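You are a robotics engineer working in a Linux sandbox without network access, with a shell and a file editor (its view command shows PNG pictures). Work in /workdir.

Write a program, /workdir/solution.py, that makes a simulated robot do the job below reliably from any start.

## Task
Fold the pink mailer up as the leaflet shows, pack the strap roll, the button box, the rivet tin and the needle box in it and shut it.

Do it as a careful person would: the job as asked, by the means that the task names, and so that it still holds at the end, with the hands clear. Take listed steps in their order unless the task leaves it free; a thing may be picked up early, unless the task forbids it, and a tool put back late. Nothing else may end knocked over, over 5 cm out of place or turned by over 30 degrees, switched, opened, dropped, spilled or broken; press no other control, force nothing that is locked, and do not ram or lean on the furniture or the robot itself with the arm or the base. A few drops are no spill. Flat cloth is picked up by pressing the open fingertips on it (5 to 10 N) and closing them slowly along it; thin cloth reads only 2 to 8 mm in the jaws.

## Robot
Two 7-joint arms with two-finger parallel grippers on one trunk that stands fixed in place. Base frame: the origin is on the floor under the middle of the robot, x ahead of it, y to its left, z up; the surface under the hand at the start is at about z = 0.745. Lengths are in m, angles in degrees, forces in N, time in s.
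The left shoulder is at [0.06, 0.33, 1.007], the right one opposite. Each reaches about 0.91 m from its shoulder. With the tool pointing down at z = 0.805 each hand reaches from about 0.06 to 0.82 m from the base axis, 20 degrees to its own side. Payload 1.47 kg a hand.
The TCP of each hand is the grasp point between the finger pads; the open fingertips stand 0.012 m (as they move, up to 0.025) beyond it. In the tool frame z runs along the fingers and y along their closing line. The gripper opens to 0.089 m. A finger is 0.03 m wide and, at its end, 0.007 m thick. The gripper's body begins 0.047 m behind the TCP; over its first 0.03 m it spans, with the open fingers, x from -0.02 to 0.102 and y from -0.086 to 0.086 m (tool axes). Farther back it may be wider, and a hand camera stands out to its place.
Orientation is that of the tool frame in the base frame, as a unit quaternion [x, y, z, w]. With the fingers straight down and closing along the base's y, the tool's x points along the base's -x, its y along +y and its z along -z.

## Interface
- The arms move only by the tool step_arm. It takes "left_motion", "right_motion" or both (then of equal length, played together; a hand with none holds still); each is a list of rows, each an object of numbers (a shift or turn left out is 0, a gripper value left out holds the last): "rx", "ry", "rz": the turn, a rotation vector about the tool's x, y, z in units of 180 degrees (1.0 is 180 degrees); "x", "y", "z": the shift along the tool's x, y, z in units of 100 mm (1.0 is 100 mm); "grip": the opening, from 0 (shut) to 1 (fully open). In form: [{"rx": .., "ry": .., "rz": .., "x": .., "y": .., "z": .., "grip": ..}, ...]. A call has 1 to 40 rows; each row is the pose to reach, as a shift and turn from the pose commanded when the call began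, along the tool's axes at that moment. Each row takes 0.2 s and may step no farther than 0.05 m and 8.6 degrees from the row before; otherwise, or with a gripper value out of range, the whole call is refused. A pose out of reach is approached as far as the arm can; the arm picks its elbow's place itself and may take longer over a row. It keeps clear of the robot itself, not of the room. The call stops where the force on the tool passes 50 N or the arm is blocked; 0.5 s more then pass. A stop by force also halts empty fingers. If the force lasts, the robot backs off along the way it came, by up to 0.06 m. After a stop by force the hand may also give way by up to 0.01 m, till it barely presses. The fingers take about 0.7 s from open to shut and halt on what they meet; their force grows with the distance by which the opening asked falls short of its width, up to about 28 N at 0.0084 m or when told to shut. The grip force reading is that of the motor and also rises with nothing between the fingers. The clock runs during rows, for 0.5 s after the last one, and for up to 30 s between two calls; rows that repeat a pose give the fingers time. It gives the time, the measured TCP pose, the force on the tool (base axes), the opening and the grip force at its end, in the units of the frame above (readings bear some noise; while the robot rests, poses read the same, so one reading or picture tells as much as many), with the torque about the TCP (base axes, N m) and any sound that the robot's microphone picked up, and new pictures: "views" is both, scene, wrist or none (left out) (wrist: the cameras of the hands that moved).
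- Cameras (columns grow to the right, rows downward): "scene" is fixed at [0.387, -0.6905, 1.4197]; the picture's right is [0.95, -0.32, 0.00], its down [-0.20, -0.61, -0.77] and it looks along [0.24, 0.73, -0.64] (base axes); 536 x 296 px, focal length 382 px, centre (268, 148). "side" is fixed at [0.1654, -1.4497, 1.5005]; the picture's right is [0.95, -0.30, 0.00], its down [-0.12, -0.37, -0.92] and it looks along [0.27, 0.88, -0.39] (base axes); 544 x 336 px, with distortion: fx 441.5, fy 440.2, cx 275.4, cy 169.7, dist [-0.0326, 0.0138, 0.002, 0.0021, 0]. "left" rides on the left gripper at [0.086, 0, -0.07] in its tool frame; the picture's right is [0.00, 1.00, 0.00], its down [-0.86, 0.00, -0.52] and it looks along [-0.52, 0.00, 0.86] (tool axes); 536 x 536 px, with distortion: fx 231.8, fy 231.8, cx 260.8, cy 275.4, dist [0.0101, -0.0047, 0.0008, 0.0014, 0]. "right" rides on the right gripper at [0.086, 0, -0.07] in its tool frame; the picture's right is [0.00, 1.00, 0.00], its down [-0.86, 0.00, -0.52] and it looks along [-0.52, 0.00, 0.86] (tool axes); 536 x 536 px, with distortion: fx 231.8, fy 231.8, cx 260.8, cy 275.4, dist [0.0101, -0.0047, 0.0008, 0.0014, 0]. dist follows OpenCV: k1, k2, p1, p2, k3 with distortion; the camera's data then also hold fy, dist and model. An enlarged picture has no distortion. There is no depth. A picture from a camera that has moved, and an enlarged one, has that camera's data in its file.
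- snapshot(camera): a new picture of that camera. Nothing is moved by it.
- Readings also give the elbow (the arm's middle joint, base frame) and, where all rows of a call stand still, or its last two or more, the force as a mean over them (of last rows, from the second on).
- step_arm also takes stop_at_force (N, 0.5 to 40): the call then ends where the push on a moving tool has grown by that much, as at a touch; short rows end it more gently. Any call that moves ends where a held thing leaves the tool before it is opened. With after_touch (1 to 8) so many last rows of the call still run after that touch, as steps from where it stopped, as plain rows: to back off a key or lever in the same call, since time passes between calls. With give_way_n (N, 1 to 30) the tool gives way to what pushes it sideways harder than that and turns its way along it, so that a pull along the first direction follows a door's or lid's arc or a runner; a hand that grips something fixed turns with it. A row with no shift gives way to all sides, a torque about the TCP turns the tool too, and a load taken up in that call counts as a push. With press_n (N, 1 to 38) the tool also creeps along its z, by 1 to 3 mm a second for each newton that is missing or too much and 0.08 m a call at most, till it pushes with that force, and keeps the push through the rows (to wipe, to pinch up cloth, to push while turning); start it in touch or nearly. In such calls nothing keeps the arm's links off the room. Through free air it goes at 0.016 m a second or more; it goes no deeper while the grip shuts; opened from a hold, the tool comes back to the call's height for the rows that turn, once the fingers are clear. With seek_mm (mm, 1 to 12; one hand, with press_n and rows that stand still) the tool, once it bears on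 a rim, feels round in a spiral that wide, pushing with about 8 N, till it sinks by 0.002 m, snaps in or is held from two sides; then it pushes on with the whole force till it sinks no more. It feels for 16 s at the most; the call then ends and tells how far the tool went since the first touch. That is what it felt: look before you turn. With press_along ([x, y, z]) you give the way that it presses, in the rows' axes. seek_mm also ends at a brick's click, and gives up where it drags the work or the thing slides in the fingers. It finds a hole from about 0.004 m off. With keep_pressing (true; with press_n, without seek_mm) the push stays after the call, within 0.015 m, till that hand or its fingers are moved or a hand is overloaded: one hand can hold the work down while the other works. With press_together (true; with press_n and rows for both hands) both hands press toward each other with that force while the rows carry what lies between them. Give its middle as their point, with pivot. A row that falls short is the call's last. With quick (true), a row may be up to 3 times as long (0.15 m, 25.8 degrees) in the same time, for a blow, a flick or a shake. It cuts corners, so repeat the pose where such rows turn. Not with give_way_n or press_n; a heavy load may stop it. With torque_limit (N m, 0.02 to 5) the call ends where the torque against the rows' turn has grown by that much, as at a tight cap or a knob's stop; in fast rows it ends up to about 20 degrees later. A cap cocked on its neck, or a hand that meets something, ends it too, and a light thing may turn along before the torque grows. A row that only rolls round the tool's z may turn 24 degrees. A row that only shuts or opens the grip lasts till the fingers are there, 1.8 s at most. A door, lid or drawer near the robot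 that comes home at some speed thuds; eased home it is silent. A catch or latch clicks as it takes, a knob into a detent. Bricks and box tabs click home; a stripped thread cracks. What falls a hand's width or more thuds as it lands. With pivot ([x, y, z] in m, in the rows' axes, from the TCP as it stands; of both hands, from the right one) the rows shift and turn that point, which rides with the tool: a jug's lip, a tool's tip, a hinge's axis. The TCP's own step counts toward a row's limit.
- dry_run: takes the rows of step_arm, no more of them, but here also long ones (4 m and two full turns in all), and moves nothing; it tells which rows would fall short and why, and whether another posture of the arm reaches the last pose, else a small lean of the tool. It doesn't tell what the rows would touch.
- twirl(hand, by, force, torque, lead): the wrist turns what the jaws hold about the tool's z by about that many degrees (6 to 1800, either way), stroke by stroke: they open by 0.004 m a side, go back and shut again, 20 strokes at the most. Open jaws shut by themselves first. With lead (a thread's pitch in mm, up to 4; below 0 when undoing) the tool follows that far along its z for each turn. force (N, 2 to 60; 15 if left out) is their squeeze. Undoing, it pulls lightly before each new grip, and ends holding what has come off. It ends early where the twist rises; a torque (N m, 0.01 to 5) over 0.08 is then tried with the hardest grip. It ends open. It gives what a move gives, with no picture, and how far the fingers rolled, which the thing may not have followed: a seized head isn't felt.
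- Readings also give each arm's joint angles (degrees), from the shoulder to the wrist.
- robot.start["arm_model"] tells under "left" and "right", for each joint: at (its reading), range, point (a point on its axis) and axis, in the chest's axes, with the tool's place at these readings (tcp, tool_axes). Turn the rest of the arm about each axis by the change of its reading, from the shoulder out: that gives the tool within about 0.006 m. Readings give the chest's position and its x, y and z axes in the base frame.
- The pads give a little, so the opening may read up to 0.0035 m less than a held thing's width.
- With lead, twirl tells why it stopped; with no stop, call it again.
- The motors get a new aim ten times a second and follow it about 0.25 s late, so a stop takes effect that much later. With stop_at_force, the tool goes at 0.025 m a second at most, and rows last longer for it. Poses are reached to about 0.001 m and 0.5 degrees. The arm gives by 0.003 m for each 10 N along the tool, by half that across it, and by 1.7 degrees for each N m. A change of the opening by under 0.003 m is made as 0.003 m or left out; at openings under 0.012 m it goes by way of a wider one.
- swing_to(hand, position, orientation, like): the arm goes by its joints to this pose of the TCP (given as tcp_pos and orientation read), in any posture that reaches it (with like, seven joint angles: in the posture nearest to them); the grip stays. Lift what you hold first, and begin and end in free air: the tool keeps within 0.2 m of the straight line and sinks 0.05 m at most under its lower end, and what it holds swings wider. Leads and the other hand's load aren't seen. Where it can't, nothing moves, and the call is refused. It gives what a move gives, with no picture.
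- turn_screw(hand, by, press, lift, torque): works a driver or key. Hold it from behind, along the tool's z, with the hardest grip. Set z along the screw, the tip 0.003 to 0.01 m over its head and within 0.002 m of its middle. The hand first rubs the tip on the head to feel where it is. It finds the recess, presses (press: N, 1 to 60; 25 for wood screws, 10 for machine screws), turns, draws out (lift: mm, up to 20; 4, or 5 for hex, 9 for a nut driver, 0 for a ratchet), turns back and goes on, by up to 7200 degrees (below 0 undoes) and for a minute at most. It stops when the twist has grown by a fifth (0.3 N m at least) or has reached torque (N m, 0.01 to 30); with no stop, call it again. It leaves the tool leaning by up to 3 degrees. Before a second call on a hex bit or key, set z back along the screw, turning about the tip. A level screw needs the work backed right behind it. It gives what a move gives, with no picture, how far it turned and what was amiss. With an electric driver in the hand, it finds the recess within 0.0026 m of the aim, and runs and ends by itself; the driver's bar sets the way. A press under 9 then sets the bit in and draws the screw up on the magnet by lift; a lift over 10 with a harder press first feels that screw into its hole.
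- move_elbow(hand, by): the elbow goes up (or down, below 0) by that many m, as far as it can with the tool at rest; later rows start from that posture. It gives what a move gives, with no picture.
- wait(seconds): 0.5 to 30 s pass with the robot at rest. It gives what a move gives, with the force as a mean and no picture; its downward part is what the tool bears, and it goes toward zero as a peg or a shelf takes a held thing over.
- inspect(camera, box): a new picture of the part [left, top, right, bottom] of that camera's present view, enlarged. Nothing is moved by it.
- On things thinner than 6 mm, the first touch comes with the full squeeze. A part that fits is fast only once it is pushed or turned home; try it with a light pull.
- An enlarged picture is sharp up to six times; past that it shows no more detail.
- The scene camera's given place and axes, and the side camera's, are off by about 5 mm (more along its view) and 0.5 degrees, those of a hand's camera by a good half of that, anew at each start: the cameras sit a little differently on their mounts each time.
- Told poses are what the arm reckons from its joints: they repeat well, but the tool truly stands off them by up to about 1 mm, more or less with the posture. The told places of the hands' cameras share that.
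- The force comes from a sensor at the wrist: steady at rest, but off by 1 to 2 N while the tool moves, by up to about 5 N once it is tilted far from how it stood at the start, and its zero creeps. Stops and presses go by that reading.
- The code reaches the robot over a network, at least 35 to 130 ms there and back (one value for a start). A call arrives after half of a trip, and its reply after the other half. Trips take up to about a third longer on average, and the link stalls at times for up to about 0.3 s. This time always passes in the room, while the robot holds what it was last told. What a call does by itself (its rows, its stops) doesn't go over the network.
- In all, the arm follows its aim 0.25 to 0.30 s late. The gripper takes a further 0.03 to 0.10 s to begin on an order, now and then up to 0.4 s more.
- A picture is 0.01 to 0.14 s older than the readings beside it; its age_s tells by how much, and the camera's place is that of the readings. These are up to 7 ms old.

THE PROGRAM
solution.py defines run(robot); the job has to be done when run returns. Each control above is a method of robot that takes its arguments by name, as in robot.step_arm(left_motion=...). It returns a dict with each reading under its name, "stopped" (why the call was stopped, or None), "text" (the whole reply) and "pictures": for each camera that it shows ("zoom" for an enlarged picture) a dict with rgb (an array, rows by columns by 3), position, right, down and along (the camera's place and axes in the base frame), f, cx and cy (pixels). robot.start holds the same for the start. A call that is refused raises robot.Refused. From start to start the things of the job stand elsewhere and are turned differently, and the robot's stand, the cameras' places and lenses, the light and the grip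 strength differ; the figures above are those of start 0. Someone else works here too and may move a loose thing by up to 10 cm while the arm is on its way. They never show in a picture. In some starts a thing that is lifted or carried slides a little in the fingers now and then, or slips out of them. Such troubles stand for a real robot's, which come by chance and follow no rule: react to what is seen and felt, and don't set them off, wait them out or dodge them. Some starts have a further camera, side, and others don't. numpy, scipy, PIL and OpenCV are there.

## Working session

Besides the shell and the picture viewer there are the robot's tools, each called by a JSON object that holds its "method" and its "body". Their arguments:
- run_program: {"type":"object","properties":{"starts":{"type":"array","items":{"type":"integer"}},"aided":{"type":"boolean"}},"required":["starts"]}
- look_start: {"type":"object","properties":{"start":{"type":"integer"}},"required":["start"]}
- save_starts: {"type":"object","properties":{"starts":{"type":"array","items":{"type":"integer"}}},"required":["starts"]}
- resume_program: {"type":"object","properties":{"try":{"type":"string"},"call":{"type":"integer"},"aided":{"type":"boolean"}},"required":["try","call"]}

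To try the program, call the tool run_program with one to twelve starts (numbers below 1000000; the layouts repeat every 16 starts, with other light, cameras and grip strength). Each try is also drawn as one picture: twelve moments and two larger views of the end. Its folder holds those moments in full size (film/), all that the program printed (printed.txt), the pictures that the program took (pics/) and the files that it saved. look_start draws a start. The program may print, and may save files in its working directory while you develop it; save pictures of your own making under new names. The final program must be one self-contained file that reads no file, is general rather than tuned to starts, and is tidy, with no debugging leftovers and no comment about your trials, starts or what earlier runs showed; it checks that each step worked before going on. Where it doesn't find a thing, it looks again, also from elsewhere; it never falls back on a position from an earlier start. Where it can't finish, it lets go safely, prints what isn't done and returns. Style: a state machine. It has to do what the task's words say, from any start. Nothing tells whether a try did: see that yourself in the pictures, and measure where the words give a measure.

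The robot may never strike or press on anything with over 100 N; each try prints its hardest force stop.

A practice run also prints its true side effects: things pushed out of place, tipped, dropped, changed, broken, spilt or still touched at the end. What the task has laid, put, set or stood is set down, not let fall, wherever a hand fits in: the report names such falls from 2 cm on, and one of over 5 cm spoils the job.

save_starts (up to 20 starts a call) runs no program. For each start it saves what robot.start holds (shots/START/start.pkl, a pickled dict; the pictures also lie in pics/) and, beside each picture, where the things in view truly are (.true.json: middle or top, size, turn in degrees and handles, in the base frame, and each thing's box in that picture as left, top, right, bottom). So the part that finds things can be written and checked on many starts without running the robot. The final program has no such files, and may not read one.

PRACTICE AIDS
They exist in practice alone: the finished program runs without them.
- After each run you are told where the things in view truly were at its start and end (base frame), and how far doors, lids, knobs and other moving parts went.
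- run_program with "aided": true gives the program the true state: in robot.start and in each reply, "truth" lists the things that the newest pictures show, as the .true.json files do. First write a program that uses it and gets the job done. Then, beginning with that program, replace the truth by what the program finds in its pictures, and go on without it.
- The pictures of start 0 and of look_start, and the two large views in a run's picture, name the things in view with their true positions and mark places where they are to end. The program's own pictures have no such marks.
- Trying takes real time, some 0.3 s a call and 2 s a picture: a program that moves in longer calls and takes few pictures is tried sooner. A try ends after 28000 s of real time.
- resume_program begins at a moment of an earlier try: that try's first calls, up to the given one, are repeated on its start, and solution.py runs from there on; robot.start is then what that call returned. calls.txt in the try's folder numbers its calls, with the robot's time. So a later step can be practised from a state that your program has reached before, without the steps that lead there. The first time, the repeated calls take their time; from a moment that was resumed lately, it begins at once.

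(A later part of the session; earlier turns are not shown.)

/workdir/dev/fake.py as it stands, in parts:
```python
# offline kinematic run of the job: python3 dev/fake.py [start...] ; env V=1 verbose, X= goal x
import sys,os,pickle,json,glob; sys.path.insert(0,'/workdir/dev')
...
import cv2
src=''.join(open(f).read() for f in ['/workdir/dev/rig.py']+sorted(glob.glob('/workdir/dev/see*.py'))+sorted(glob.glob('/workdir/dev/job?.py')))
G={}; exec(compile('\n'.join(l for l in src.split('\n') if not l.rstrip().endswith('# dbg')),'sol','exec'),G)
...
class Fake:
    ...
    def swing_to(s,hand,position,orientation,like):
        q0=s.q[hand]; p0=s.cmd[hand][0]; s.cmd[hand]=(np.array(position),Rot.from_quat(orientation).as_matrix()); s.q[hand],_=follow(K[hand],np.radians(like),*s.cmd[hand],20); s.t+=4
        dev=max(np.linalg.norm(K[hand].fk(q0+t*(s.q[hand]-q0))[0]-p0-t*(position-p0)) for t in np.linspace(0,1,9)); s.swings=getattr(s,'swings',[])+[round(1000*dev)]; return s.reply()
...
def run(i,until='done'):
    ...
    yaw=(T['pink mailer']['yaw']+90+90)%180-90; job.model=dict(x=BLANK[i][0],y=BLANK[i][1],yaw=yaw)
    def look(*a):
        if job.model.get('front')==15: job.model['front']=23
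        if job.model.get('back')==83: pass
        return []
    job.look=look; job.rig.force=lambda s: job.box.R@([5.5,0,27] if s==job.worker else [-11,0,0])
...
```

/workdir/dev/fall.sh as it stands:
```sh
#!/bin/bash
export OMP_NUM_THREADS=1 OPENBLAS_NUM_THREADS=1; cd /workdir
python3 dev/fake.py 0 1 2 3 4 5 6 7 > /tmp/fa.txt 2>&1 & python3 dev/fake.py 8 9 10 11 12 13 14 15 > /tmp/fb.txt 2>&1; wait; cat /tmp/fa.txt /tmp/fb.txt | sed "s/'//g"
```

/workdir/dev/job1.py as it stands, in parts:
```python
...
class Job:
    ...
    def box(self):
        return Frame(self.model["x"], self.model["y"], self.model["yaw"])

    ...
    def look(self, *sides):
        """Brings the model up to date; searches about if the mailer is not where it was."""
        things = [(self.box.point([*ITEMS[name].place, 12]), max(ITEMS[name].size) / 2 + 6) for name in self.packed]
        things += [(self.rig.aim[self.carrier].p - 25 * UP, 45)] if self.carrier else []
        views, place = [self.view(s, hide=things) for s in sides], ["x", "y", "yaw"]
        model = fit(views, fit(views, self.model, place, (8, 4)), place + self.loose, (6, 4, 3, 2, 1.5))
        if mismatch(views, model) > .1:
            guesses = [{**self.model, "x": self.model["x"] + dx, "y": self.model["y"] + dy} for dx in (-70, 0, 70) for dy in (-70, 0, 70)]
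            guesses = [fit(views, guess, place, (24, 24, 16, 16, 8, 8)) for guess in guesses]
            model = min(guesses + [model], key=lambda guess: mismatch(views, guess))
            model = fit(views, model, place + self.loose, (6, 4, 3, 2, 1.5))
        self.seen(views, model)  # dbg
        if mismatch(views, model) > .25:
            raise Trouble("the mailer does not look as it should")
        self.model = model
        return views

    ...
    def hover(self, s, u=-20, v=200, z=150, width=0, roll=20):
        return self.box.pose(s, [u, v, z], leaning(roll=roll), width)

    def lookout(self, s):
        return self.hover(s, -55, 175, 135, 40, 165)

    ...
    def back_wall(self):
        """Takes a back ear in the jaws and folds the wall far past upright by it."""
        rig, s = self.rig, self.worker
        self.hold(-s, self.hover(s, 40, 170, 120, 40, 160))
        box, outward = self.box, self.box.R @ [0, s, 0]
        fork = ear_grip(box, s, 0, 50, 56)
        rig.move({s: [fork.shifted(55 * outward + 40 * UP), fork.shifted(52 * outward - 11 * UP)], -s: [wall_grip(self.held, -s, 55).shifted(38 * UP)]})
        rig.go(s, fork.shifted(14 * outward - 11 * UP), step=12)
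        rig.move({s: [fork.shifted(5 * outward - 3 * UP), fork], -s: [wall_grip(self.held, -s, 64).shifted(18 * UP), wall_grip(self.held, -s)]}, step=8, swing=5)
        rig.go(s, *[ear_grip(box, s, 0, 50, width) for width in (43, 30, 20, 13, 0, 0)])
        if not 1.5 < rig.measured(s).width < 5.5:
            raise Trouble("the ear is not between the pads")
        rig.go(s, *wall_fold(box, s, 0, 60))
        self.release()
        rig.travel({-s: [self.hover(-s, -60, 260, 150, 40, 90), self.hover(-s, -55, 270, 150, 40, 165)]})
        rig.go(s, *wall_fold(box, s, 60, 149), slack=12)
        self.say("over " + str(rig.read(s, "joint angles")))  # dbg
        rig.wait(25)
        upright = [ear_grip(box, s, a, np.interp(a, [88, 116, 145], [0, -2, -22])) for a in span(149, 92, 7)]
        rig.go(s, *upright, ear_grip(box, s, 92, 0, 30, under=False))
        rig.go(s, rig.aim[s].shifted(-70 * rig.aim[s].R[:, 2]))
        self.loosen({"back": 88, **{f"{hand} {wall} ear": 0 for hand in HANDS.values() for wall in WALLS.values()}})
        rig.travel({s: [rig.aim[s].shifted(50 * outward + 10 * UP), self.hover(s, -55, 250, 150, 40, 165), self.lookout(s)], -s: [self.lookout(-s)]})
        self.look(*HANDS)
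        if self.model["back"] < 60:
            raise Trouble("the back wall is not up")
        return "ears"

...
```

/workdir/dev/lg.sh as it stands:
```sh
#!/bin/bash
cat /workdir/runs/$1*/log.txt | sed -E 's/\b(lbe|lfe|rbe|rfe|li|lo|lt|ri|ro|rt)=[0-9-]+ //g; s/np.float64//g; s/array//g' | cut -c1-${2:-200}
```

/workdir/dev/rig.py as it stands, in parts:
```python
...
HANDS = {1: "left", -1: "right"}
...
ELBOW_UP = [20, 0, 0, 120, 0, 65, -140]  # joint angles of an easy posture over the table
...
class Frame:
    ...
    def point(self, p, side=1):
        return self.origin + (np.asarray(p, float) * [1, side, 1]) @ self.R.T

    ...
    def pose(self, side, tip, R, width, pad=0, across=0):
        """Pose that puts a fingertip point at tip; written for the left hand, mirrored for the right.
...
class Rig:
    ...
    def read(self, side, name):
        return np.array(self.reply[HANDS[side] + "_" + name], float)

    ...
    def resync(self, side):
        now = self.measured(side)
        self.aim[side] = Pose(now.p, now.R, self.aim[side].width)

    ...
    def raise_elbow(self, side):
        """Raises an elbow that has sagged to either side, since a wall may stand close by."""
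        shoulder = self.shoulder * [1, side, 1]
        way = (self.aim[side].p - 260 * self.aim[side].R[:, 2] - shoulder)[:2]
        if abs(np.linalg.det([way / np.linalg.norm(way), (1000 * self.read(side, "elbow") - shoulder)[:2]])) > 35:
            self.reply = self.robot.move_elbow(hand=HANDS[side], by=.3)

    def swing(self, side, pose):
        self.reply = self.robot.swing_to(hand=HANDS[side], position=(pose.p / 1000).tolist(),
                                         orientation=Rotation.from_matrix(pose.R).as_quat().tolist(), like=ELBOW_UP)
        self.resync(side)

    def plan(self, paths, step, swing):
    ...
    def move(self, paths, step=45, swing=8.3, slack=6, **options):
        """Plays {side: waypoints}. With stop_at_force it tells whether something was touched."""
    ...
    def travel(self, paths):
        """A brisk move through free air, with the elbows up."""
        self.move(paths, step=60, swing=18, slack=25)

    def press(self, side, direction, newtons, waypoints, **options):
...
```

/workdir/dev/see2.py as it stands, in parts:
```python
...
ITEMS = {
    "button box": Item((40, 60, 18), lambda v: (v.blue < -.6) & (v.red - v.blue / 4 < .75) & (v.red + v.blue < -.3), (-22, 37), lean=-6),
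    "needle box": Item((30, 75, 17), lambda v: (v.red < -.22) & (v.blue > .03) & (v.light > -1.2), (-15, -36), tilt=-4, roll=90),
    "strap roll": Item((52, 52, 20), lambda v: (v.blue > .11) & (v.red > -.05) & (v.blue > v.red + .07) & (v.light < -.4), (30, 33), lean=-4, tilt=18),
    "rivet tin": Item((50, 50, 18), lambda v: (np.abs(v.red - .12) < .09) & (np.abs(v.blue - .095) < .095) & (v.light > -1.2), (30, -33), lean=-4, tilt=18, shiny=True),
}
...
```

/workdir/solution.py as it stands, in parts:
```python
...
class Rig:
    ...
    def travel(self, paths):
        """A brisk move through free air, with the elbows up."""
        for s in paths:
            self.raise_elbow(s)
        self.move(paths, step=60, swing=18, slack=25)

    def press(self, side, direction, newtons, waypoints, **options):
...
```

```bash
cd /workdir; cat > dev/ftrace.py <<'E'
import sys; sys.path.insert(0,'/workdir/dev')
from fake import *
import itertools
i=int(sys.argv[1]); h=sys.argv[2]; rob=run(i,os.environ.get('U','done')); last=None
for w,g in itertools.groupby([e for e in rob.log if e['h'][0]==h],key=lambda e:e['where']):
    g=list(g); e=g[-1]; sw=[x['sw'] for x in g]
    if last is None or max(abs(np.array(sw)-last['sw']))>float(os.environ.get('D',6)) or abs(e['q'][2]-last['q'][2])>15:
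        print('%-36s n=%2d sw %4.0f (%4.0f..%4.0f) ey %.0f jump %.0f'%(w,len(g),e['sw'],min(sw),max(sw),1000*max(x['ey'] for x in g),max(x['jump'] for x in g)),e['q'].round().astype(int).tolist())
    last=e
E
U=pack python3 dev/ftrace.py 4 r; U=pack python3 dev/ftrace.py 9 l
```

```text
spread:745                           n= 3 sw   -1 (  -1..  -1) ey -294 jump 4 [18, 14, -2, 101, 1, 65, -149]
place:862                            n= 5 sw   -3 (  -8..  -3) ey -275 jump 4 [35, 6, -27, 119, 3, 56, -4]
back_wall:876                        n= 9 sw  -10 ( -11..  -6) ey -271 jump 14 [5, 65, -11, 53, 41, 105, -21]
back_wall:882                        n=10 sw   -2 (  -9..  -2) ey -293 jump 13 [4, 30, -4, 114, 65, 59, -100]
back_wall:885                        n=15 sw   59 (  -1..  59) ey -323 jump 50 [-69, 63, 70, 143, 14, -2, -174]
back_wall:888                        n=10 sw   38 (  38..  55) ey -489 jump 7 [-52, 48, 56, 121, 30, 36, -123]
back_wall:891                        n= 9 sw  -46 ( -46..  32) ey -135 jump 18 [-66, -43, 75, 134, 46, 68, -32]
ears:912                             n= 3 sw  -17 ( -34.. -17) ey -177 jump 35 [-124, -18, 110, 131, 63, 76, -51]
turn_ear:903<ears:914                n= 3 sw  -32 ( -32.. -26) ey -223 jump 12 [-151, -47, 133, 105, 85, 94, -55]
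turn_ear:904<ears:914                n=14 sw  -19 ( -32.. -18) ey -206 jump 5 [-124, -29, 138, 137, 123, 59, -57]
turn_ear:903<ears:914                n= 2 sw  -18 ( -22.. -18) ey -240 jump 8 [-135, -22, 122, 144, 75, 81, -70]
ears:915                             n= 5 sw    8 ( -21..  10) ey -245 jump 29 [-118, 11, 137, 137, -10, 52, 11]
hold:765<ears:911                    n= 9 sw   13 (  10..  16) ey -371 jump 16 [-80, 14, 107, 143, 18, 29, -79]
hold:768<ears:911                    n= 3 sw   17 (  14..  17) ey -362 jump 21 [-41, 18, 72, 151, 22, 3, -87]
raise_side:933<sides:974             n= 7 sw    8 (   8..  13) ey -338 jump 13 [-59, 7, 87, 143, 32, 27, -91]
raise_side:936<sides:974             n=31 sw   16 (  10..  16) ey -346 jump 7 [-38, 18, 65, 145, 20, 16, -85]
release:784<hold:763                 n= 5 sw   11 (  10..  16) ey -345 jump 30 [-83, 12, 111, 143, 22, 30, -81]
hold:765<sides:973                   n= 9 sw    7 (   7..  11) ey -360 jump 23 [-122, 11, 141, 137, -9, 52, 10]
raise_side:933<sides:974             n= 7 sw  -22 ( -22..   8) ey -238 jump 16 [-137, -27, 125, 134, 67, 65, -61]
raise_side:936<sides:974             n=31 sw  -19 ( -19..   9) ey -240 jump 12 [-126, -22, 121, 136, 67, 61, -54]
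roll_side:942<sides:977              n= 4 sw  -19 ( -19..  -3) ey -239 jump 12 [-125, -22, 120, 136, 67, 61, -54]
roll_side:943<sides:977              n=16 sw    7 ( -17..  10) ey -246 jump 9 [-107, 9, 127, 148, 23, 21, -3]
roll_side:946<sides:977              n=17 sw  -20 ( -20..   6) ey -190 jump 8 [-85, -23, 119, 140, 39, 22, 2]
seat_tabs:962<roll_side:947          n= 8 sw  -20 ( -21.. -20) ey -181 jump 15 [-70, -20, 101, 140, 28, 28, 10]
seat_tabs:965<roll_side:947          n= 1 sw  -21 ( -21.. -21) ey -220 jump 16 [-56, -20, 86, 139, 25, 35, 12]
roll_side:948<sides:977              n= 3 sw  -18 ( -19.. -18) ey -235 jump 10 [-46, -18, 62, 136, 20, 54, -12]
spread:745                           n= 3 sw   -0 (  -0..  -0) ey 322 jump 4 [19, 8, -2, 109, 0, 63, -148]
back_wall:876                        n= 9 sw  -24 ( -24..   2) ey 328 jump 88 [-42, -24, 88, 152, 135, 19, -175]
back_wall:878                        n= 8 sw  -22 ( -22.. -12) ey 273 jump 14 [-84, -23, 111, 139, 74, 44, -120]
release:784<back_wall:883            n= 5 sw  -23 ( -23.. -12) ey 285 jump 27 [-38, -24, 68, 147, 69, 41, -114]
back_wall:884                        n= 9 sw  -45 ( -45.. -27) ey 239 jump 13 [-73, -43, 68, 136, 43, 69, -45]
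hold:765<ears:911                    n= 9 sw  -15 ( -46.. -15) ey 273 jump 13 [-51, -14, 76, 139, 55, 45, -105]
hold:768<ears:911                    n= 3 sw  -15 ( -15..  -5) ey 305 jump 26 [-79, -16, 113, 144, 81, 29, -129]
release:784<hold:763                 n= 5 sw   12 ( -15..  12) ey 404 jump 39 [-100, 15, 131, 152, 19, 17, -80]
hold:765<ears:911                    n= 9 sw    4 (   4..   9) ey 398 jump 23 [-136, 9, 155, 137, -5, 51, 7]
ears:912                             n= 3 sw   -7 (  -7..   5) ey 359 jump 22 [-144, -9, 132, 132, 56, 68, -47]
turn_ear:903<ears:914                n= 3 sw  -23 ( -23.. -16) ey 286 jump 13 [-160, -42, 145, 105, 79, 87, -55]
turn_ear:904<ears:914                n=14 sw  -11 ( -22.. -11) ey 270 jump 6 [-138, -24, 152, 136, 121, 53, -61]
ears:915                             n= 5 sw    5 ( -12..   5) ey 365 jump 23 [-134, 10, 153, 137, -5, 52, 8]
raise_side:933<sides:974             n= 7 sw  -15 ( -15..   5) ey 364 jump 13 [-147, -22, 136, 134, 63, 59, -58]
raise_side:936<sides:974             n=31 sw  -11 ( -13..   5) ey 362 jump 9 [-139, -16, 135, 137, 62, 55, -51]
right_back_wall:924<sides:976        n= 5 sw  -24 ( -24..  -1) ey 332 jump 17 [-162, -42, 142, 92, 77, 93, -44]
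right_back_wall:925<sides:976        n=18 sw  -21 ( -23.. -15) ey 288 jump 7 [-158, -33, 139, 104, 74, 91, -47]
roll_side:942<sides:977              n= 5 sw  -12 ( -18..  -1) ey 331 jump 13 [-137, -17, 133, 137, 63, 56, -51]
roll_side:943<sides:977              n=16 sw    4 ( -11..   6) ey 366 jump 8 [-122, 6, 142, 148, 30, 22, -8]
roll_side:946<sides:977              n=17 sw  -12 ( -12..   4) ey 355 jump 11 [-98, -16, 131, 142, 21, 18, 15]
seat_tabs:962<roll_side:947          n= 8 sw   -9 ( -13..   0) ey 331 jump 21 [-81, -9, 111, 141, 6, 25, 26]
seat_tabs:965<roll_side:947          n= 1 sw    7 (   7..   7) ey 365 jump 28 [-75, 7, 104, 139, -23, 34, 47]
roll_side:948<sides:977              n= 3 sw   28 (  16..  28) ey 463 jump 9 [-87, 27, 109, 136, -30, 58, 27]
hold:765<sides:973                   n= 9 sw   55 (  32..  55) ey 546 jump 13 [-67, 53, 94, 140, -51, 41, -29]
hold:768<sides:973                   n= 3 sw   51 (  51..  53) ey 540 jump 6 [-58, 52, 77, 140, -61, 30, -27]
release:784<sides:979                n= 5 sw   54 (  50..  54) ey 545 jump 9 [-67, 53, 94, 140, -50, 41, -30]
```

```bash
cd /workdir; python3 - <<'E'
s=open('dev/rig.py').read()
s=s.replace("""        self.move(paths, step=60, swing=18, slack=25)
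""","""        for s in paths:
            self.raise_elbow(s)
        self.move(paths, step=60, swing=18, slack=25)
""")
s=s.replace('''    def swing(self, side, pose):
        self.reply = self.robot.swing_to(hand=HANDS[side], position=(pose.p / 1000).tolist(),
                                         orientation=Rotation.from_matrix(pose.R).as_quat().tolist(), like=ELBOW_UP)
        self.resync(side)
''','''    def swing(self, side, pose, like=ELBOW_UP):
        self.reply = self.robot.swing_to(hand=HANDS[side], position=(pose.p / 1000).tolist(),
                                         orientation=Rotation.from_matrix(pose.R).as_quat().tolist(), like=like)
        self.resync(side)

    def unwind(self, side):
        """In free air, undoes the twist that a shoulder gathers while its upper arm stands upright."""
        self.raise_elbow(side)
        joints = self.read(side, "joint angles").tolist()
        if abs(joints[2]) > 45:
            self.swing(side, self.aim[side], [joints[0] + joints[2], 0, 0, *joints[3:]])
''')
open('dev/rig.py','w').write(s)
s=open('dev/job1.py').read()
s=s.replace('''        things = [(self.box.point([*ITEMS[name].place, 12])''','''        for s in sides:
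            if np.linalg.norm(self.rig.aim[s].p - self.lookout(s).p) < 30:
                self.rig.unwind(s)
        things = [(self.box.point([*ITEMS[name].place, 12])''')
open('dev/job1.py','w').write(s)
s=open('dev/fake.py').read()
s=s.replace("""    def look(*a):
""","""    def look(*a):
        for s in a:
            if np.linalg.norm(job.rig.aim[s].p - job.lookout(s).p) < 30: job.rig.unwind(s)
""")
open('dev/fake.py','w').write(s)
E
dev/fall.sh | cut -c1-170
```

```text
0 t=442 el 3 [34, 37] l J3 -25..69 sw -10..57 r J3 -12..65 sw -5..25 maxy 0.578 {lim: 1, jump: 1}
1 t=448 el 9 [3, 40] l J3 -37..105 sw -27..19 r J3 -57..72 sw -11..62 maxy 0.386 {lim: 3, jump: 1}
2 t=452 el 8 [41, 26, 57] l J3 -24..71 sw -9..58 r J3 -39..174 sw -7..34 maxy 0.581 {lim: 2}
3 t=446 el 4 [2, 40, 16] l J3 -41..174 sw -8..49 r J3 -25..69 sw -9..57 maxy 0.432 {lim: 2, gap: 1, jump: 3}
4 t=443 el 5 [79, 53] l J3 -31..79 sw -8..37 r J3 -26..69 sw -10..58 maxy 0.400 {lim: 1, jump: 1}
5 t=448 el 7 [70, 46, 55] l J3 -168..34 sw -24..21 r J3 -22..70 sw -8..60 maxy 0.396 {err: 1, lim: 4, jump: 2}
6 t=440 el 3 [12, 99] l J3 -19..28 sw -6..13 r J3 -20..68 sw -6..56 maxy 0.339 {lim: 4}
7 t=438 el 2 [7, 43] l J3 -31..79 sw -9..36 r J3 -23..69 sw -9..58 maxy 0.401 {lim: 1, jump: 1}
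8 t=439 el 2 [12, 62] l J3 -11..75 sw -5..34 r J3 -22..69 sw -5..58 maxy 0.395 {lim: 1}
9 t=441 el 3 [24, 47] l J3 -25..110 sw -24..18 r J3 -27..70 sw -7..60 maxy 0.394 {err: 1, lim: 3, jump: 1}
10 t=450 el 8 [7, 23, 87] l J3 -51..175 sw -25..19 r J3 -35..72 sw -10..61 maxy 0.419 {err: 1, lim: 5, jump: 2}
11 t=439 el 2 [6, 40] l J3 -7..35 sw -2..15 r J3 -20..68 sw -5..56 maxy 0.356 {lim: 1}
12 t=439 el 3 [29, 3] l J3 -25..108 sw -24..14 r J3 -28..70 sw -8..61 maxy 0.395 {err: 1, lim: 3, jump: 2}
13 t=444 el 3 [3, 75, 6] l J3 -39..174 sw -9..31 r J3 -22..69 sw -9..57 maxy 0.426 {lim: 2, jump: 2}
14 t=441 el 2 [14, 41] l J3 -16..68 sw -8..57 r J3 -23..62 sw -4..25 maxy 0.580 {lim: 1, jump: 1}
15 t=442 el 5 [16, 20] l J3 -29..110 sw -24..21 r J3 -26..70 sw -10..60 maxy 0.402 {err: 1, lim: 3, jump: 2}
```

```bash
cd /workdir; V=err,lim,gap,jump python3 dev/fake.py 3 5 9 10 | cut -c1-150;  U=ears python3 dev/ftrace.py 3 l;  U=ears python3 dev/ftrace.py 10 l
```

```text
3 t=446 el 4 [2, 40, 16] l J3 -41..174 sw -8..49 r J3 -25..69 sw -9..57 maxy 0.432 {'lim': 2, 'gap': 1, 'jump': 3}
     front_wall:826 r gap -4 [28, 28, -4, 114, 40, 50, -38]
     back_wall:888 l jump 40 [39, 10, 2, 153, -8, -20, -47]
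     back_wall:896 l jump 33 [-84, 12, 118, 144, 3, 25, -61]
     back_wall:897 r lim -0 [-10, 26, 5, 126, 78, 56, -175]
     back_wall:897 r jump 43 [-50, 36, 49, 129, 60, 35, -174]
     back_wall:903 l lim -1 [-157, 10, 174, 136, -1, 54, 3]
5 t=448 el 7 [70, 46, 55] l J3 -168..34 sw -24..21 r J3 -22..70 sw -8..60 maxy 0.396 {'err': 1, 'lim': 4, 'jump': 2}
     back_wall:888 l err 10 [90, 4, -45, 143, 124, 4, -174]
     back_wall:888 l lim -1 [90, 4, -45, 143, 124, 4, -174]
     back_wall:888 l jump 81 [90, 4, -45, 143, 124, 4, -174]
     back_wall:896 l lim -0 [175, 10, -140, 148, 53, 26, -102]
     back_wall:897 r lim -0 [-62, 64, 70, 143, 18, -8, -175]
     back_wall:897 r jump 37 [-47, 42, 57, 129, 63, 23, -174]
     back_wall:903 l lim -0 [175, 13, -168, 139, 3, 54, -11]
9 t=441 el 3 [24, 47] l J3 -25..110 sw -24..18 r J3 -27..70 sw -7..60 maxy 0.394 {'err': 1, 'lim': 3, 'jump': 1}
     back_wall:888 l err 12 [42, 0, 0, 145, 120, 3, -173]
     back_wall:888 l lim -0 [-42, -24, 88, 152, 135, 19, -175]
     back_wall:888 l jump 88 [-42, -24, 88, 152, 135, 19, -175]
     back_wall:890 l lim -3 [-47, -20, 91, 150, 130, 18, -172]
     back_wall:897 r lim -0 [-44, 42, 57, 128, 67, 22, -175]
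10 t=450 el 8 [7, 23, 87] l J3 -51..175 sw -25..19 r J3 -35..72 sw -10..61 maxy 0.419 {'err': 1, 'lim': 5, 'jump': 2}
     back_wall:888 l err 7 [-46, -8, 94, 148, 129, 7, -172]
     back_wall:888 l lim -1 [-34, -25, 87, 153, 140, 16, -174]
     back_wall:888 l jump 59 [-46, -8, 94, 148, 129, 7, -172]
     back_wall:890 l lim -3 [-37, -21, 88, 151, 136, 15, -172]
     release:796<back_wall:895 l jump 45 [-83, 10, 121, 154, 37, 10, -91]
     back_wall:896 l lim -0 [-137, 12, 175, 154, 41, 20, -91]
     back_wall:897 r lim -1 [-55, 45, 65, 136, 61, 18, -174]
     back_wall:903 l lim -0 [-159, 17, 175, 144, -2, 53, 2]
spread:757                           n= 3 sw    0 (  -0..   0) ey 332 jump 4 [25, 3, 5, 115, 0, 62, -134]
front_wall:826                       n= 5 sw    6 (   2..   6) ey 313 jump 10 [43, 27, 14, 118, -16, 37, 11]
place:874                            n= 7 sw   28 (   5..  28) ey 404 jump 16 [-28, 33, 61, 136, -26, 15, -41]
place:877                            n= 8 sw   50 (  33..  50) ey 432 jump 8 [-18, 65, 57, 89, -8, 72, -47]
place:879                            n= 6 sw   28 (  28..  48) ey 432 jump 11 [-28, 33, 61, 136, -26, 15, -41]
back_wall:888                        n= 9 sw   -1 (  -1..  19) ey 375 jump 40 [55, 12, -6, 157, 12, -30, -61]
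back_wall:890                        n= 8 sw   31 (  -1..  31) ey 415 jump 26 [-30, 35, 62, 135, -34, 16, -35]
release:796<back_wall:895            n= 5 sw   25 (  21..  25) ey 425 jump 17 [-51, 25, 88, 143, -31, 16, -33]
back_wall:896                        n=10 sw   11 (   2..  17) ey 422 jump 33 [-116, 15, 135, 136, -13, 55, 12]
back_wall:903                        n=10 sw    0 (   0..   1) ey 351 jump 6 [-145, 2, 174, 130, 0, 52, 14]
spread:757                           n= 3 sw   -1 (  -1..  -0) ey 359 jump 4 [22, -13, 3, 132, 1, 61, -141]
front_wall:822                       n=12 sw   -8 (  -8..  -2) ey 376 jump 18 [22, -25, 16, 153, 9, 51, -86]
front_wall:826                       n= 5 sw    3 (  -8..   3) ey 367 jump 14 [17, 5, 31, 152, -13, 22, -37]
lift_edge:867<front_wall:838         n= 3 sw   -9 (  -9..  -5) ey 358 jump 10 [17, -19, 27, 151, 12, 47, -62]
front_wall:847                       n=15 sw   -1 (  -7..   3) ey 348 jump 14 [9, -2, 29, 153, 60, 23, -115]
place:877                            n= 8 sw   10 (   3..  10) ey 325 jump 7 [4, 39, 16, 102, 29, 75, -77]
place:879                            n= 6 sw    3 (   3..   9) ey 326 jump 10 [8, 6, 27, 145, 53, 21, -105]
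back_wall:888                        n= 9 sw  -26 ( -26..   1) ey 328 jump 59 [-34, -25, 87, 153, 140, 16, -174]
back_wall:890                        n= 8 sw  -17 ( -21..  -8) ey 294 jump 16 [-76, -18, 109, 143, 73, 37, -117]
release:796<back_wall:895            n= 5 sw   11 ( -12..  11) ey 411 jump 45 [-105, 17, 140, 156, 17, 15, -74]
back_wall:896                        n=10 sw    2 (   1..   3) ey 379 jump 17 [-167, 19, 175, 145, -2, 55, -5]
```

```bash
cd /workdir; python3 - <<'E'
s=open('dev/job1.py').read()
s=s.replace('''        for s in sides:
            if np.linalg.norm(self.rig.aim[s].p - self.lookout(s).p) < 30:
                self.rig.unwind(s)
''','')
s=s.replace('''self.hover(-s, -55, 270, 150, 40, 165)]})
''','''self.hover(-s, -55, 270, 150, 40, 165)]})
        rig.unwind(-s)
''')
s=s.replace('''self.hover(s, -55, 250, 150, 40, 165), self.lookout(s)], -s: [self.lookout(-s)]})
''','''self.hover(s, -55, 250, 150, 40, 165)]})
        rig.unwind(s)
        rig.travel({hand: [self.lookout(hand)] for hand in HANDS})
''')
open('dev/job1.py','w').write(s)
s=open('dev/fake.py').read()
s=s.replace("""        for s in a:
            if np.linalg.norm(job.rig.aim[s].p - job.lookout(s).p) < 30: job.rig.unwind(s)
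""","")
open('dev/fake.py','w').write(s)
E
dev/fall.sh | cut -c1-170; W=-1 V=err,lim,gap,jump,low python3 dev/fake.py 0 2 14 | cut -c1-150
```

```text
0 t=443 el 3 [34, 37] l J3 -25..69 sw -10..57 r J3 -12..65 sw -5..25 maxy 0.578 {lim: 1, jump: 1}
1 t=448 el 9 [3, 40] l J3 -37..105 sw -27..19 r J3 -54..72 sw -11..62 maxy 0.386 {lim: 3, jump: 1}
2 t=454 el 9 [41, 26, 109] l J3 -36..71 sw -13..58 r J3 -41..168 sw -8..34 maxy 0.581 {lim: 1}
3 t=445 el 3 [2, 40, 73] l J3 -33..174 sw -5..49 r J3 -25..69 sw -9..57 maxy 0.432 {lim: 2, gap: 1, jump: 3}
4 t=444 el 5 [79, 53] l J3 -31..79 sw -8..37 r J3 -26..69 sw -10..58 maxy 0.400 {lim: 1, jump: 1}
5 t=449 el 7 [70, 46, 90] l J3 -168..34 sw -24..22 r J3 -22..70 sw -8..60 maxy 0.398 {err: 1, lim: 4, jump: 2}
6 t=440 el 3 [12, 99] l J3 -19..28 sw -6..13 r J3 -20..68 sw -6..56 maxy 0.339 {lim: 4}
7 t=439 el 2 [7, 43] l J3 -31..79 sw -9..36 r J3 -23..69 sw -9..58 maxy 0.401 {lim: 1, jump: 1}
8 t=440 el 2 [12, 62] l J3 -11..75 sw -5..34 r J3 -22..69 sw -5..58 maxy 0.395 {lim: 1}
9 t=441 el 3 [24, 47] l J3 -25..110 sw -24..18 r J3 -27..70 sw -7..60 maxy 0.394 {err: 1, lim: 3, jump: 1}
10 t=449 el 7 [7, 23, 121] l J3 -40..175 sw -25..18 r J3 -45..72 sw -10..61 maxy 0.411 {err: 1, lim: 4, jump: 2}
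11 t=440 el 2 [6, 40] l J3 -7..35 sw -2..15 r J3 -20..68 sw -5..56 maxy 0.356 {lim: 1}
12 t=440 el 3 [29, 3] l J3 -25..108 sw -24..14 r J3 -28..70 sw -8..61 maxy 0.395 {err: 1, lim: 3, jump: 2}
13 t=443 el 2 [3, 75, 68] l J3 -32..173 sw -8..31 r J3 -22..69 sw -9..57 maxy 0.426 {lim: 2, jump: 2}
14 t=442 el 2 [14, 41] l J3 -16..68 sw -8..57 r J3 -23..62 sw -4..25 maxy 0.580 {lim: 1, jump: 1}
15 t=443 el 5 [16, 20] l J3 -29..110 sw -24..21 r J3 -26..70 sw -10..60 maxy 0.402 {err: 1, lim: 3, jump: 2}
0 t=441 el 3 [34, 37] l J3 -26..106 sw -26..22 r J3 -90..28 sw -98..7 maxy 0.417 {'err': 1, 'lim': 3, 'jump': 2}
     back_wall:885 l err 4 [-9, -3, 47, 150, 119, 7, -174]
     back_wall:885 l lim -1 [-39, -25, 81, 156, 132, 23, -174]
     back_wall:885 l jump 33 [-39, -25, 81, 156, 132, 23, -174]
     back_wall:887 l lim -3 [-42, -21, 82, 154, 127, 21, -172]
     back_wall:895 r lim -0 [66, 47, -61, 127, 113, 83, -175]
     back_wall:895 r jump 69 [66, 47, -61, 127, 113, 83, -175]
2 t=445 el 6 [41, 26] l J3 -35..77 sw -25..13 r J3 -60..73 sw -15..63 maxy 0.380 {'lim': 3, 'jump': 1}
     back_wall:885 l lim -0 [-17, -8, 61, 153, 126, 9, -175]
     back_wall:885 l jump 34 [-17, -8, 61, 153, 126, 9, -175]
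     back_wall:887 l lim -2 [-29, -21, 76, 157, 133, 18, -173]
     back_wall:895 r lim -0 [-59, 67, 72, 147, 20, -17, -175]
14 t=441 el 3 [14, 41] l J3 -23..85 sw -25..24 r J3 -89..28 sw -96..7 maxy 0.431 {'lim': 2, 'jump': 2}
     back_wall:885 l lim -1 [-37, -26, 77, 158, 130, 26, -174]
     back_wall:895 r lim -0 [65, 44, -57, 127, 112, 77, -175]
     back_wall:895 r jump 60 [65, 44, -57, 127, 112, 77, -175]
     back_wall:901 r jump 32 [13, -6, 3, 141, 26, 34, -43]
```

```bash
cd /workdir; cat dev/off.py; cat dev/t8.py; ls runs/055_start0/pics | tail -12; cat runs/055_start0/log.txt | tail -3 | cut -c1-220; for r in 0 5 6 9 10; do dev/lg.sh 053_start$r 400 | grep -E "click|squeezed|pressed|dragged" | sed -E 's/\|.*\| L/ L/' | cut -c1-130; echo; done | head -70
```

```text
# offline helpers
import pickle,json,glob,time,sys
exec(open('/workdir/dev/rig.py').read()); exec(open('/workdir/dev/see.py').read())
def truth(i):
    T={}
    for f in glob.glob(f'/workdir/shots/{i}/pics/*.true.json'):
        for t in json.load(open(f))['things']: T[t['name']]=t
    return T
def start(i): return pickle.load(open(f'/workdir/shots/{i}/start.pkl','rb'))
def pic(f):
    c=json.load(open(f[:-4]+'.json')); c['rgb']=cv2.imread(f)[...,::-1].copy(); return c
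def overlay(v,shape,scale=1):
    d=v.draw(shape); im=v.rgb[...,::-1].copy()
    im=cv2.resize(im,None,fx=scale,fy=scale,interpolation=cv2.INTER_CUBIC); d=cv2.resize(d,None,fx=scale,fy=scale,interpolation=cv2.INTER_CUBIC)
    cs,_=cv2.findContours((d>.5).astype(np.uint8),cv2.RETR_LIST,cv2.CHAIN_APPROX_NONE); cv2.drawContours(im,cs,-1,(0,255,0),1); return im
def tool(s,h): return Pose(1000*np.array(s[h+'_tcp_pos']),Rotation.from_quat(s[h+'_orientation']).as_matrix(),1000*s[h+'_width'])
def fview(f,width=0,table=None):
    c=pic(f); A=np.column_stack([c['right'],c['down'],c['along']])
    C=np.column_stack([[0,1,0],[-.8567,0,-.5159],[-.5159,0,.8567]]); R=A@C.T
    return View(f[:-4].split('_')[-1],c,Pose(1000*np.array(c['position'])-R@[86,0,-70],R,width),table)
import sys; sys.path.insert(0,'/workdir/dev')
from t7 import *
import t7
rows=[]
for r in (5,6,14):
    out,model,tables=pickle.load(open(f'/workdir/runs/052_start{r}/close.pkl','rb')); tables=t7._rich(tables)
    for k,n in ((3,'rivet tin'),(2,'strap roll')):
        s,p,tool,tr=out[k]
        v=View(HANDS[s],p,t7._rich(tool),tables[HANDS[s]]).mount(model); t=truth(r)[n]
        c=v.project(1000*np.array(t['centre'])).astype(int); sl=np.s_[c[1]-50:c[1]+50,c[0]-50:c[0]+50]
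        im=v.rgb[...,::-1].copy(); hull=cv2.convexHull(v.project(Frame(*1000*np.array(t['centre'][:2]),0,TRAY).point(ITEMS[n].corners)).round().astype(np.int32))
        g=lambda a,lo,hi: cv2.applyColorMap((255*ramp(a,lo,hi)).astype(np.uint8),cv2.COLORMAP_JET)
        L=[im,g(v.red,-.2,.3),g(v.blue,-.2,.3),g(v.light,-1.5,.5),g(ITEMS[n].colour(v)*1.,0,1),g(v.pink,0,1)]
        for l in L[1:]: cv2.polylines(l,[hull],True,(0,0,0),1)
        rows.append(np.hstack([cv2.resize(l[sl],None,fx=1.7,fy=1.7) for l in L]))
cv2.imwrite('/tmp/m.png',np.vstack(rows))
311_scene.json
311_scene.png
318_left.json
318_left.png
319_right.json
319_right.png
320_left.json
320_left.png
321_right.json
321_right.png
322_scene.json
322_scene.png
486 held | b=91 f=91 li=87 lw=96 lo=90 lt=92 l=87 rbe=90 rw=96 ro=90 rt=91 t=46 | 489 68 746 y-4 t0 | L 0.6 0.0 6.9 R -0.3 0.7 -0.4 
500 SEEN 447.9 89.6 y-41.1 b=91 f=102 l=78 t=92 mis 0.38 | b=91 f=91 li=87 lw=96 lo=90 lt=92 l=54 ri=88 rw=96 ro=90 rt=91 t=48 | 487 68 746 y-4 t0 | L -1.1 0.1 0.5 R -0.6 0.5 -0.2 
500  | b=91 f=91 li=87 lw=96 lo=90 lt=92 l=54 ri=88 rw=96 ro=90 rt=91 t=48 | 487 68 746 y-4 t0 | L -1.1 0.1 0.5 R -0.6 0.5 -0.2 
199 squeezed w 20.4  L 0.5 -0.9 -2.7 R -1.0 1.3 8.3 
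202 squeezed w 9.6  L 0.5 2.6 -0.3 R -0.7 -1.2 2.5 
204 dragged  L 1.4 2.6 -1.0 R -8.1 -8.1 22.9 
209 pressed  L 1.4 1.1 -2.4 R -7.9 -5.5 25.3 heard: click, click
242 squeezed w 23.3  L -3.1 -6.9 11.0 R 0.2 2.5 2.3 
245 squeezed w 9.2  L 0.3 -0.2 3.8 R -0.4 1.5 2.5 
247 dragged  L -8.8 4.2 26.1 R 0.6 1.8 2.3 
252 pressed  L -11.1 5.0 29.6 R 1.3 0.2 1.4 heard: click, click

221 squeezed w 20.4  L -0.5 -6.5 9.2 R 0.3 1.4 2.3 
225 squeezed w 9.2  L 0.2 -1.6 3.5 R 0.3 1.3 2.4 
227 dragged  L -6.6 3.8 20.7 R 0.8 1.6 2.7 heard: click, click
232 pressed  L -8.6 5.8 28.4 R 1.0 -1.5 2.0 
267 squeezed w 21.2  L 1.0 -2.9 2.9 R -1.9 5.8 9.3 
270 squeezed w 9.2  L 1.1 -2.2 2.4 R -1.6 0.4 3.7 
272 dragged  L 0.9 -2.2 3.9 R -7.6 -3.1 20.9 
277 pressed  L 1.9 -0.1 2.2 R -9.8 -5.0 26.0 heard: click, click

201 squeezed w 18.9  L -1.1 -3.5 7.9 R 0.5 1.3 2.3 
205 squeezed w 9.2  L 0.7 -1.4 3.4 R 0.4 1.6 2.4 
207 dragged  L -7.8 6.6 22.8 R 1.5 0.9 1.5 
212 pressed  L -7.2 7.5 23.1 R 1.9 -0.5 0.7 heard: click, click
246 squeezed w 22.9  L 0.1 -0.3 2.2 R -4.0 4.8 17.0 
249 squeezed w 19.2  L 0.0 -0.5 1.2 R -1.7 1.6 8.1 
252 squeezed w 9.6  L -0.6 2.6 3.0 R 0.9 -1.7 3.3 
254 dragged  L 0.8 2.5 1.9 R -11.2 -5.7 30.4 
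259 pressed  L 1.5 -1.1 1.2 R -12.7 -1.5 31.9 heard: click, click

212 squeezed w 20.5  L -1.1 -5.9 10.1 R 0.3 2.8 2.9 
215 squeezed w 9.3  L -1.4 -2.0 4.3 R -0.2 1.5 3.2 
217 dragged  L -8.4 3.5 25.5 R 0.2 1.8 2.7 
222 pressed  L -9.4 6.7 29.9 R 1.2 -0.8 1.4 heard: click, click
256 squeezed w 21.8  L 0.6 -0.3 3.0 R -2.9 4.8 10.1 
259 squeezed w 9.6  L -0.7 -0.3 2.8 R -0.3 -0.6 4.5 
261 dragged  L 0.6 -0.3 1.0 R -8.1 -6.2 23.3 
266 pressed  L 0.9 0.2 2.8 R -8.4 -6.2 27.2 heard: click, click

208 squeezed w 9.2  L 0.3 0.9 9.0 R 0.5 0.0 -0.3 
210 dragged  L -7.7 6.8 31.5 R 1.6 -0.9 -0.8 heard: click, click
```

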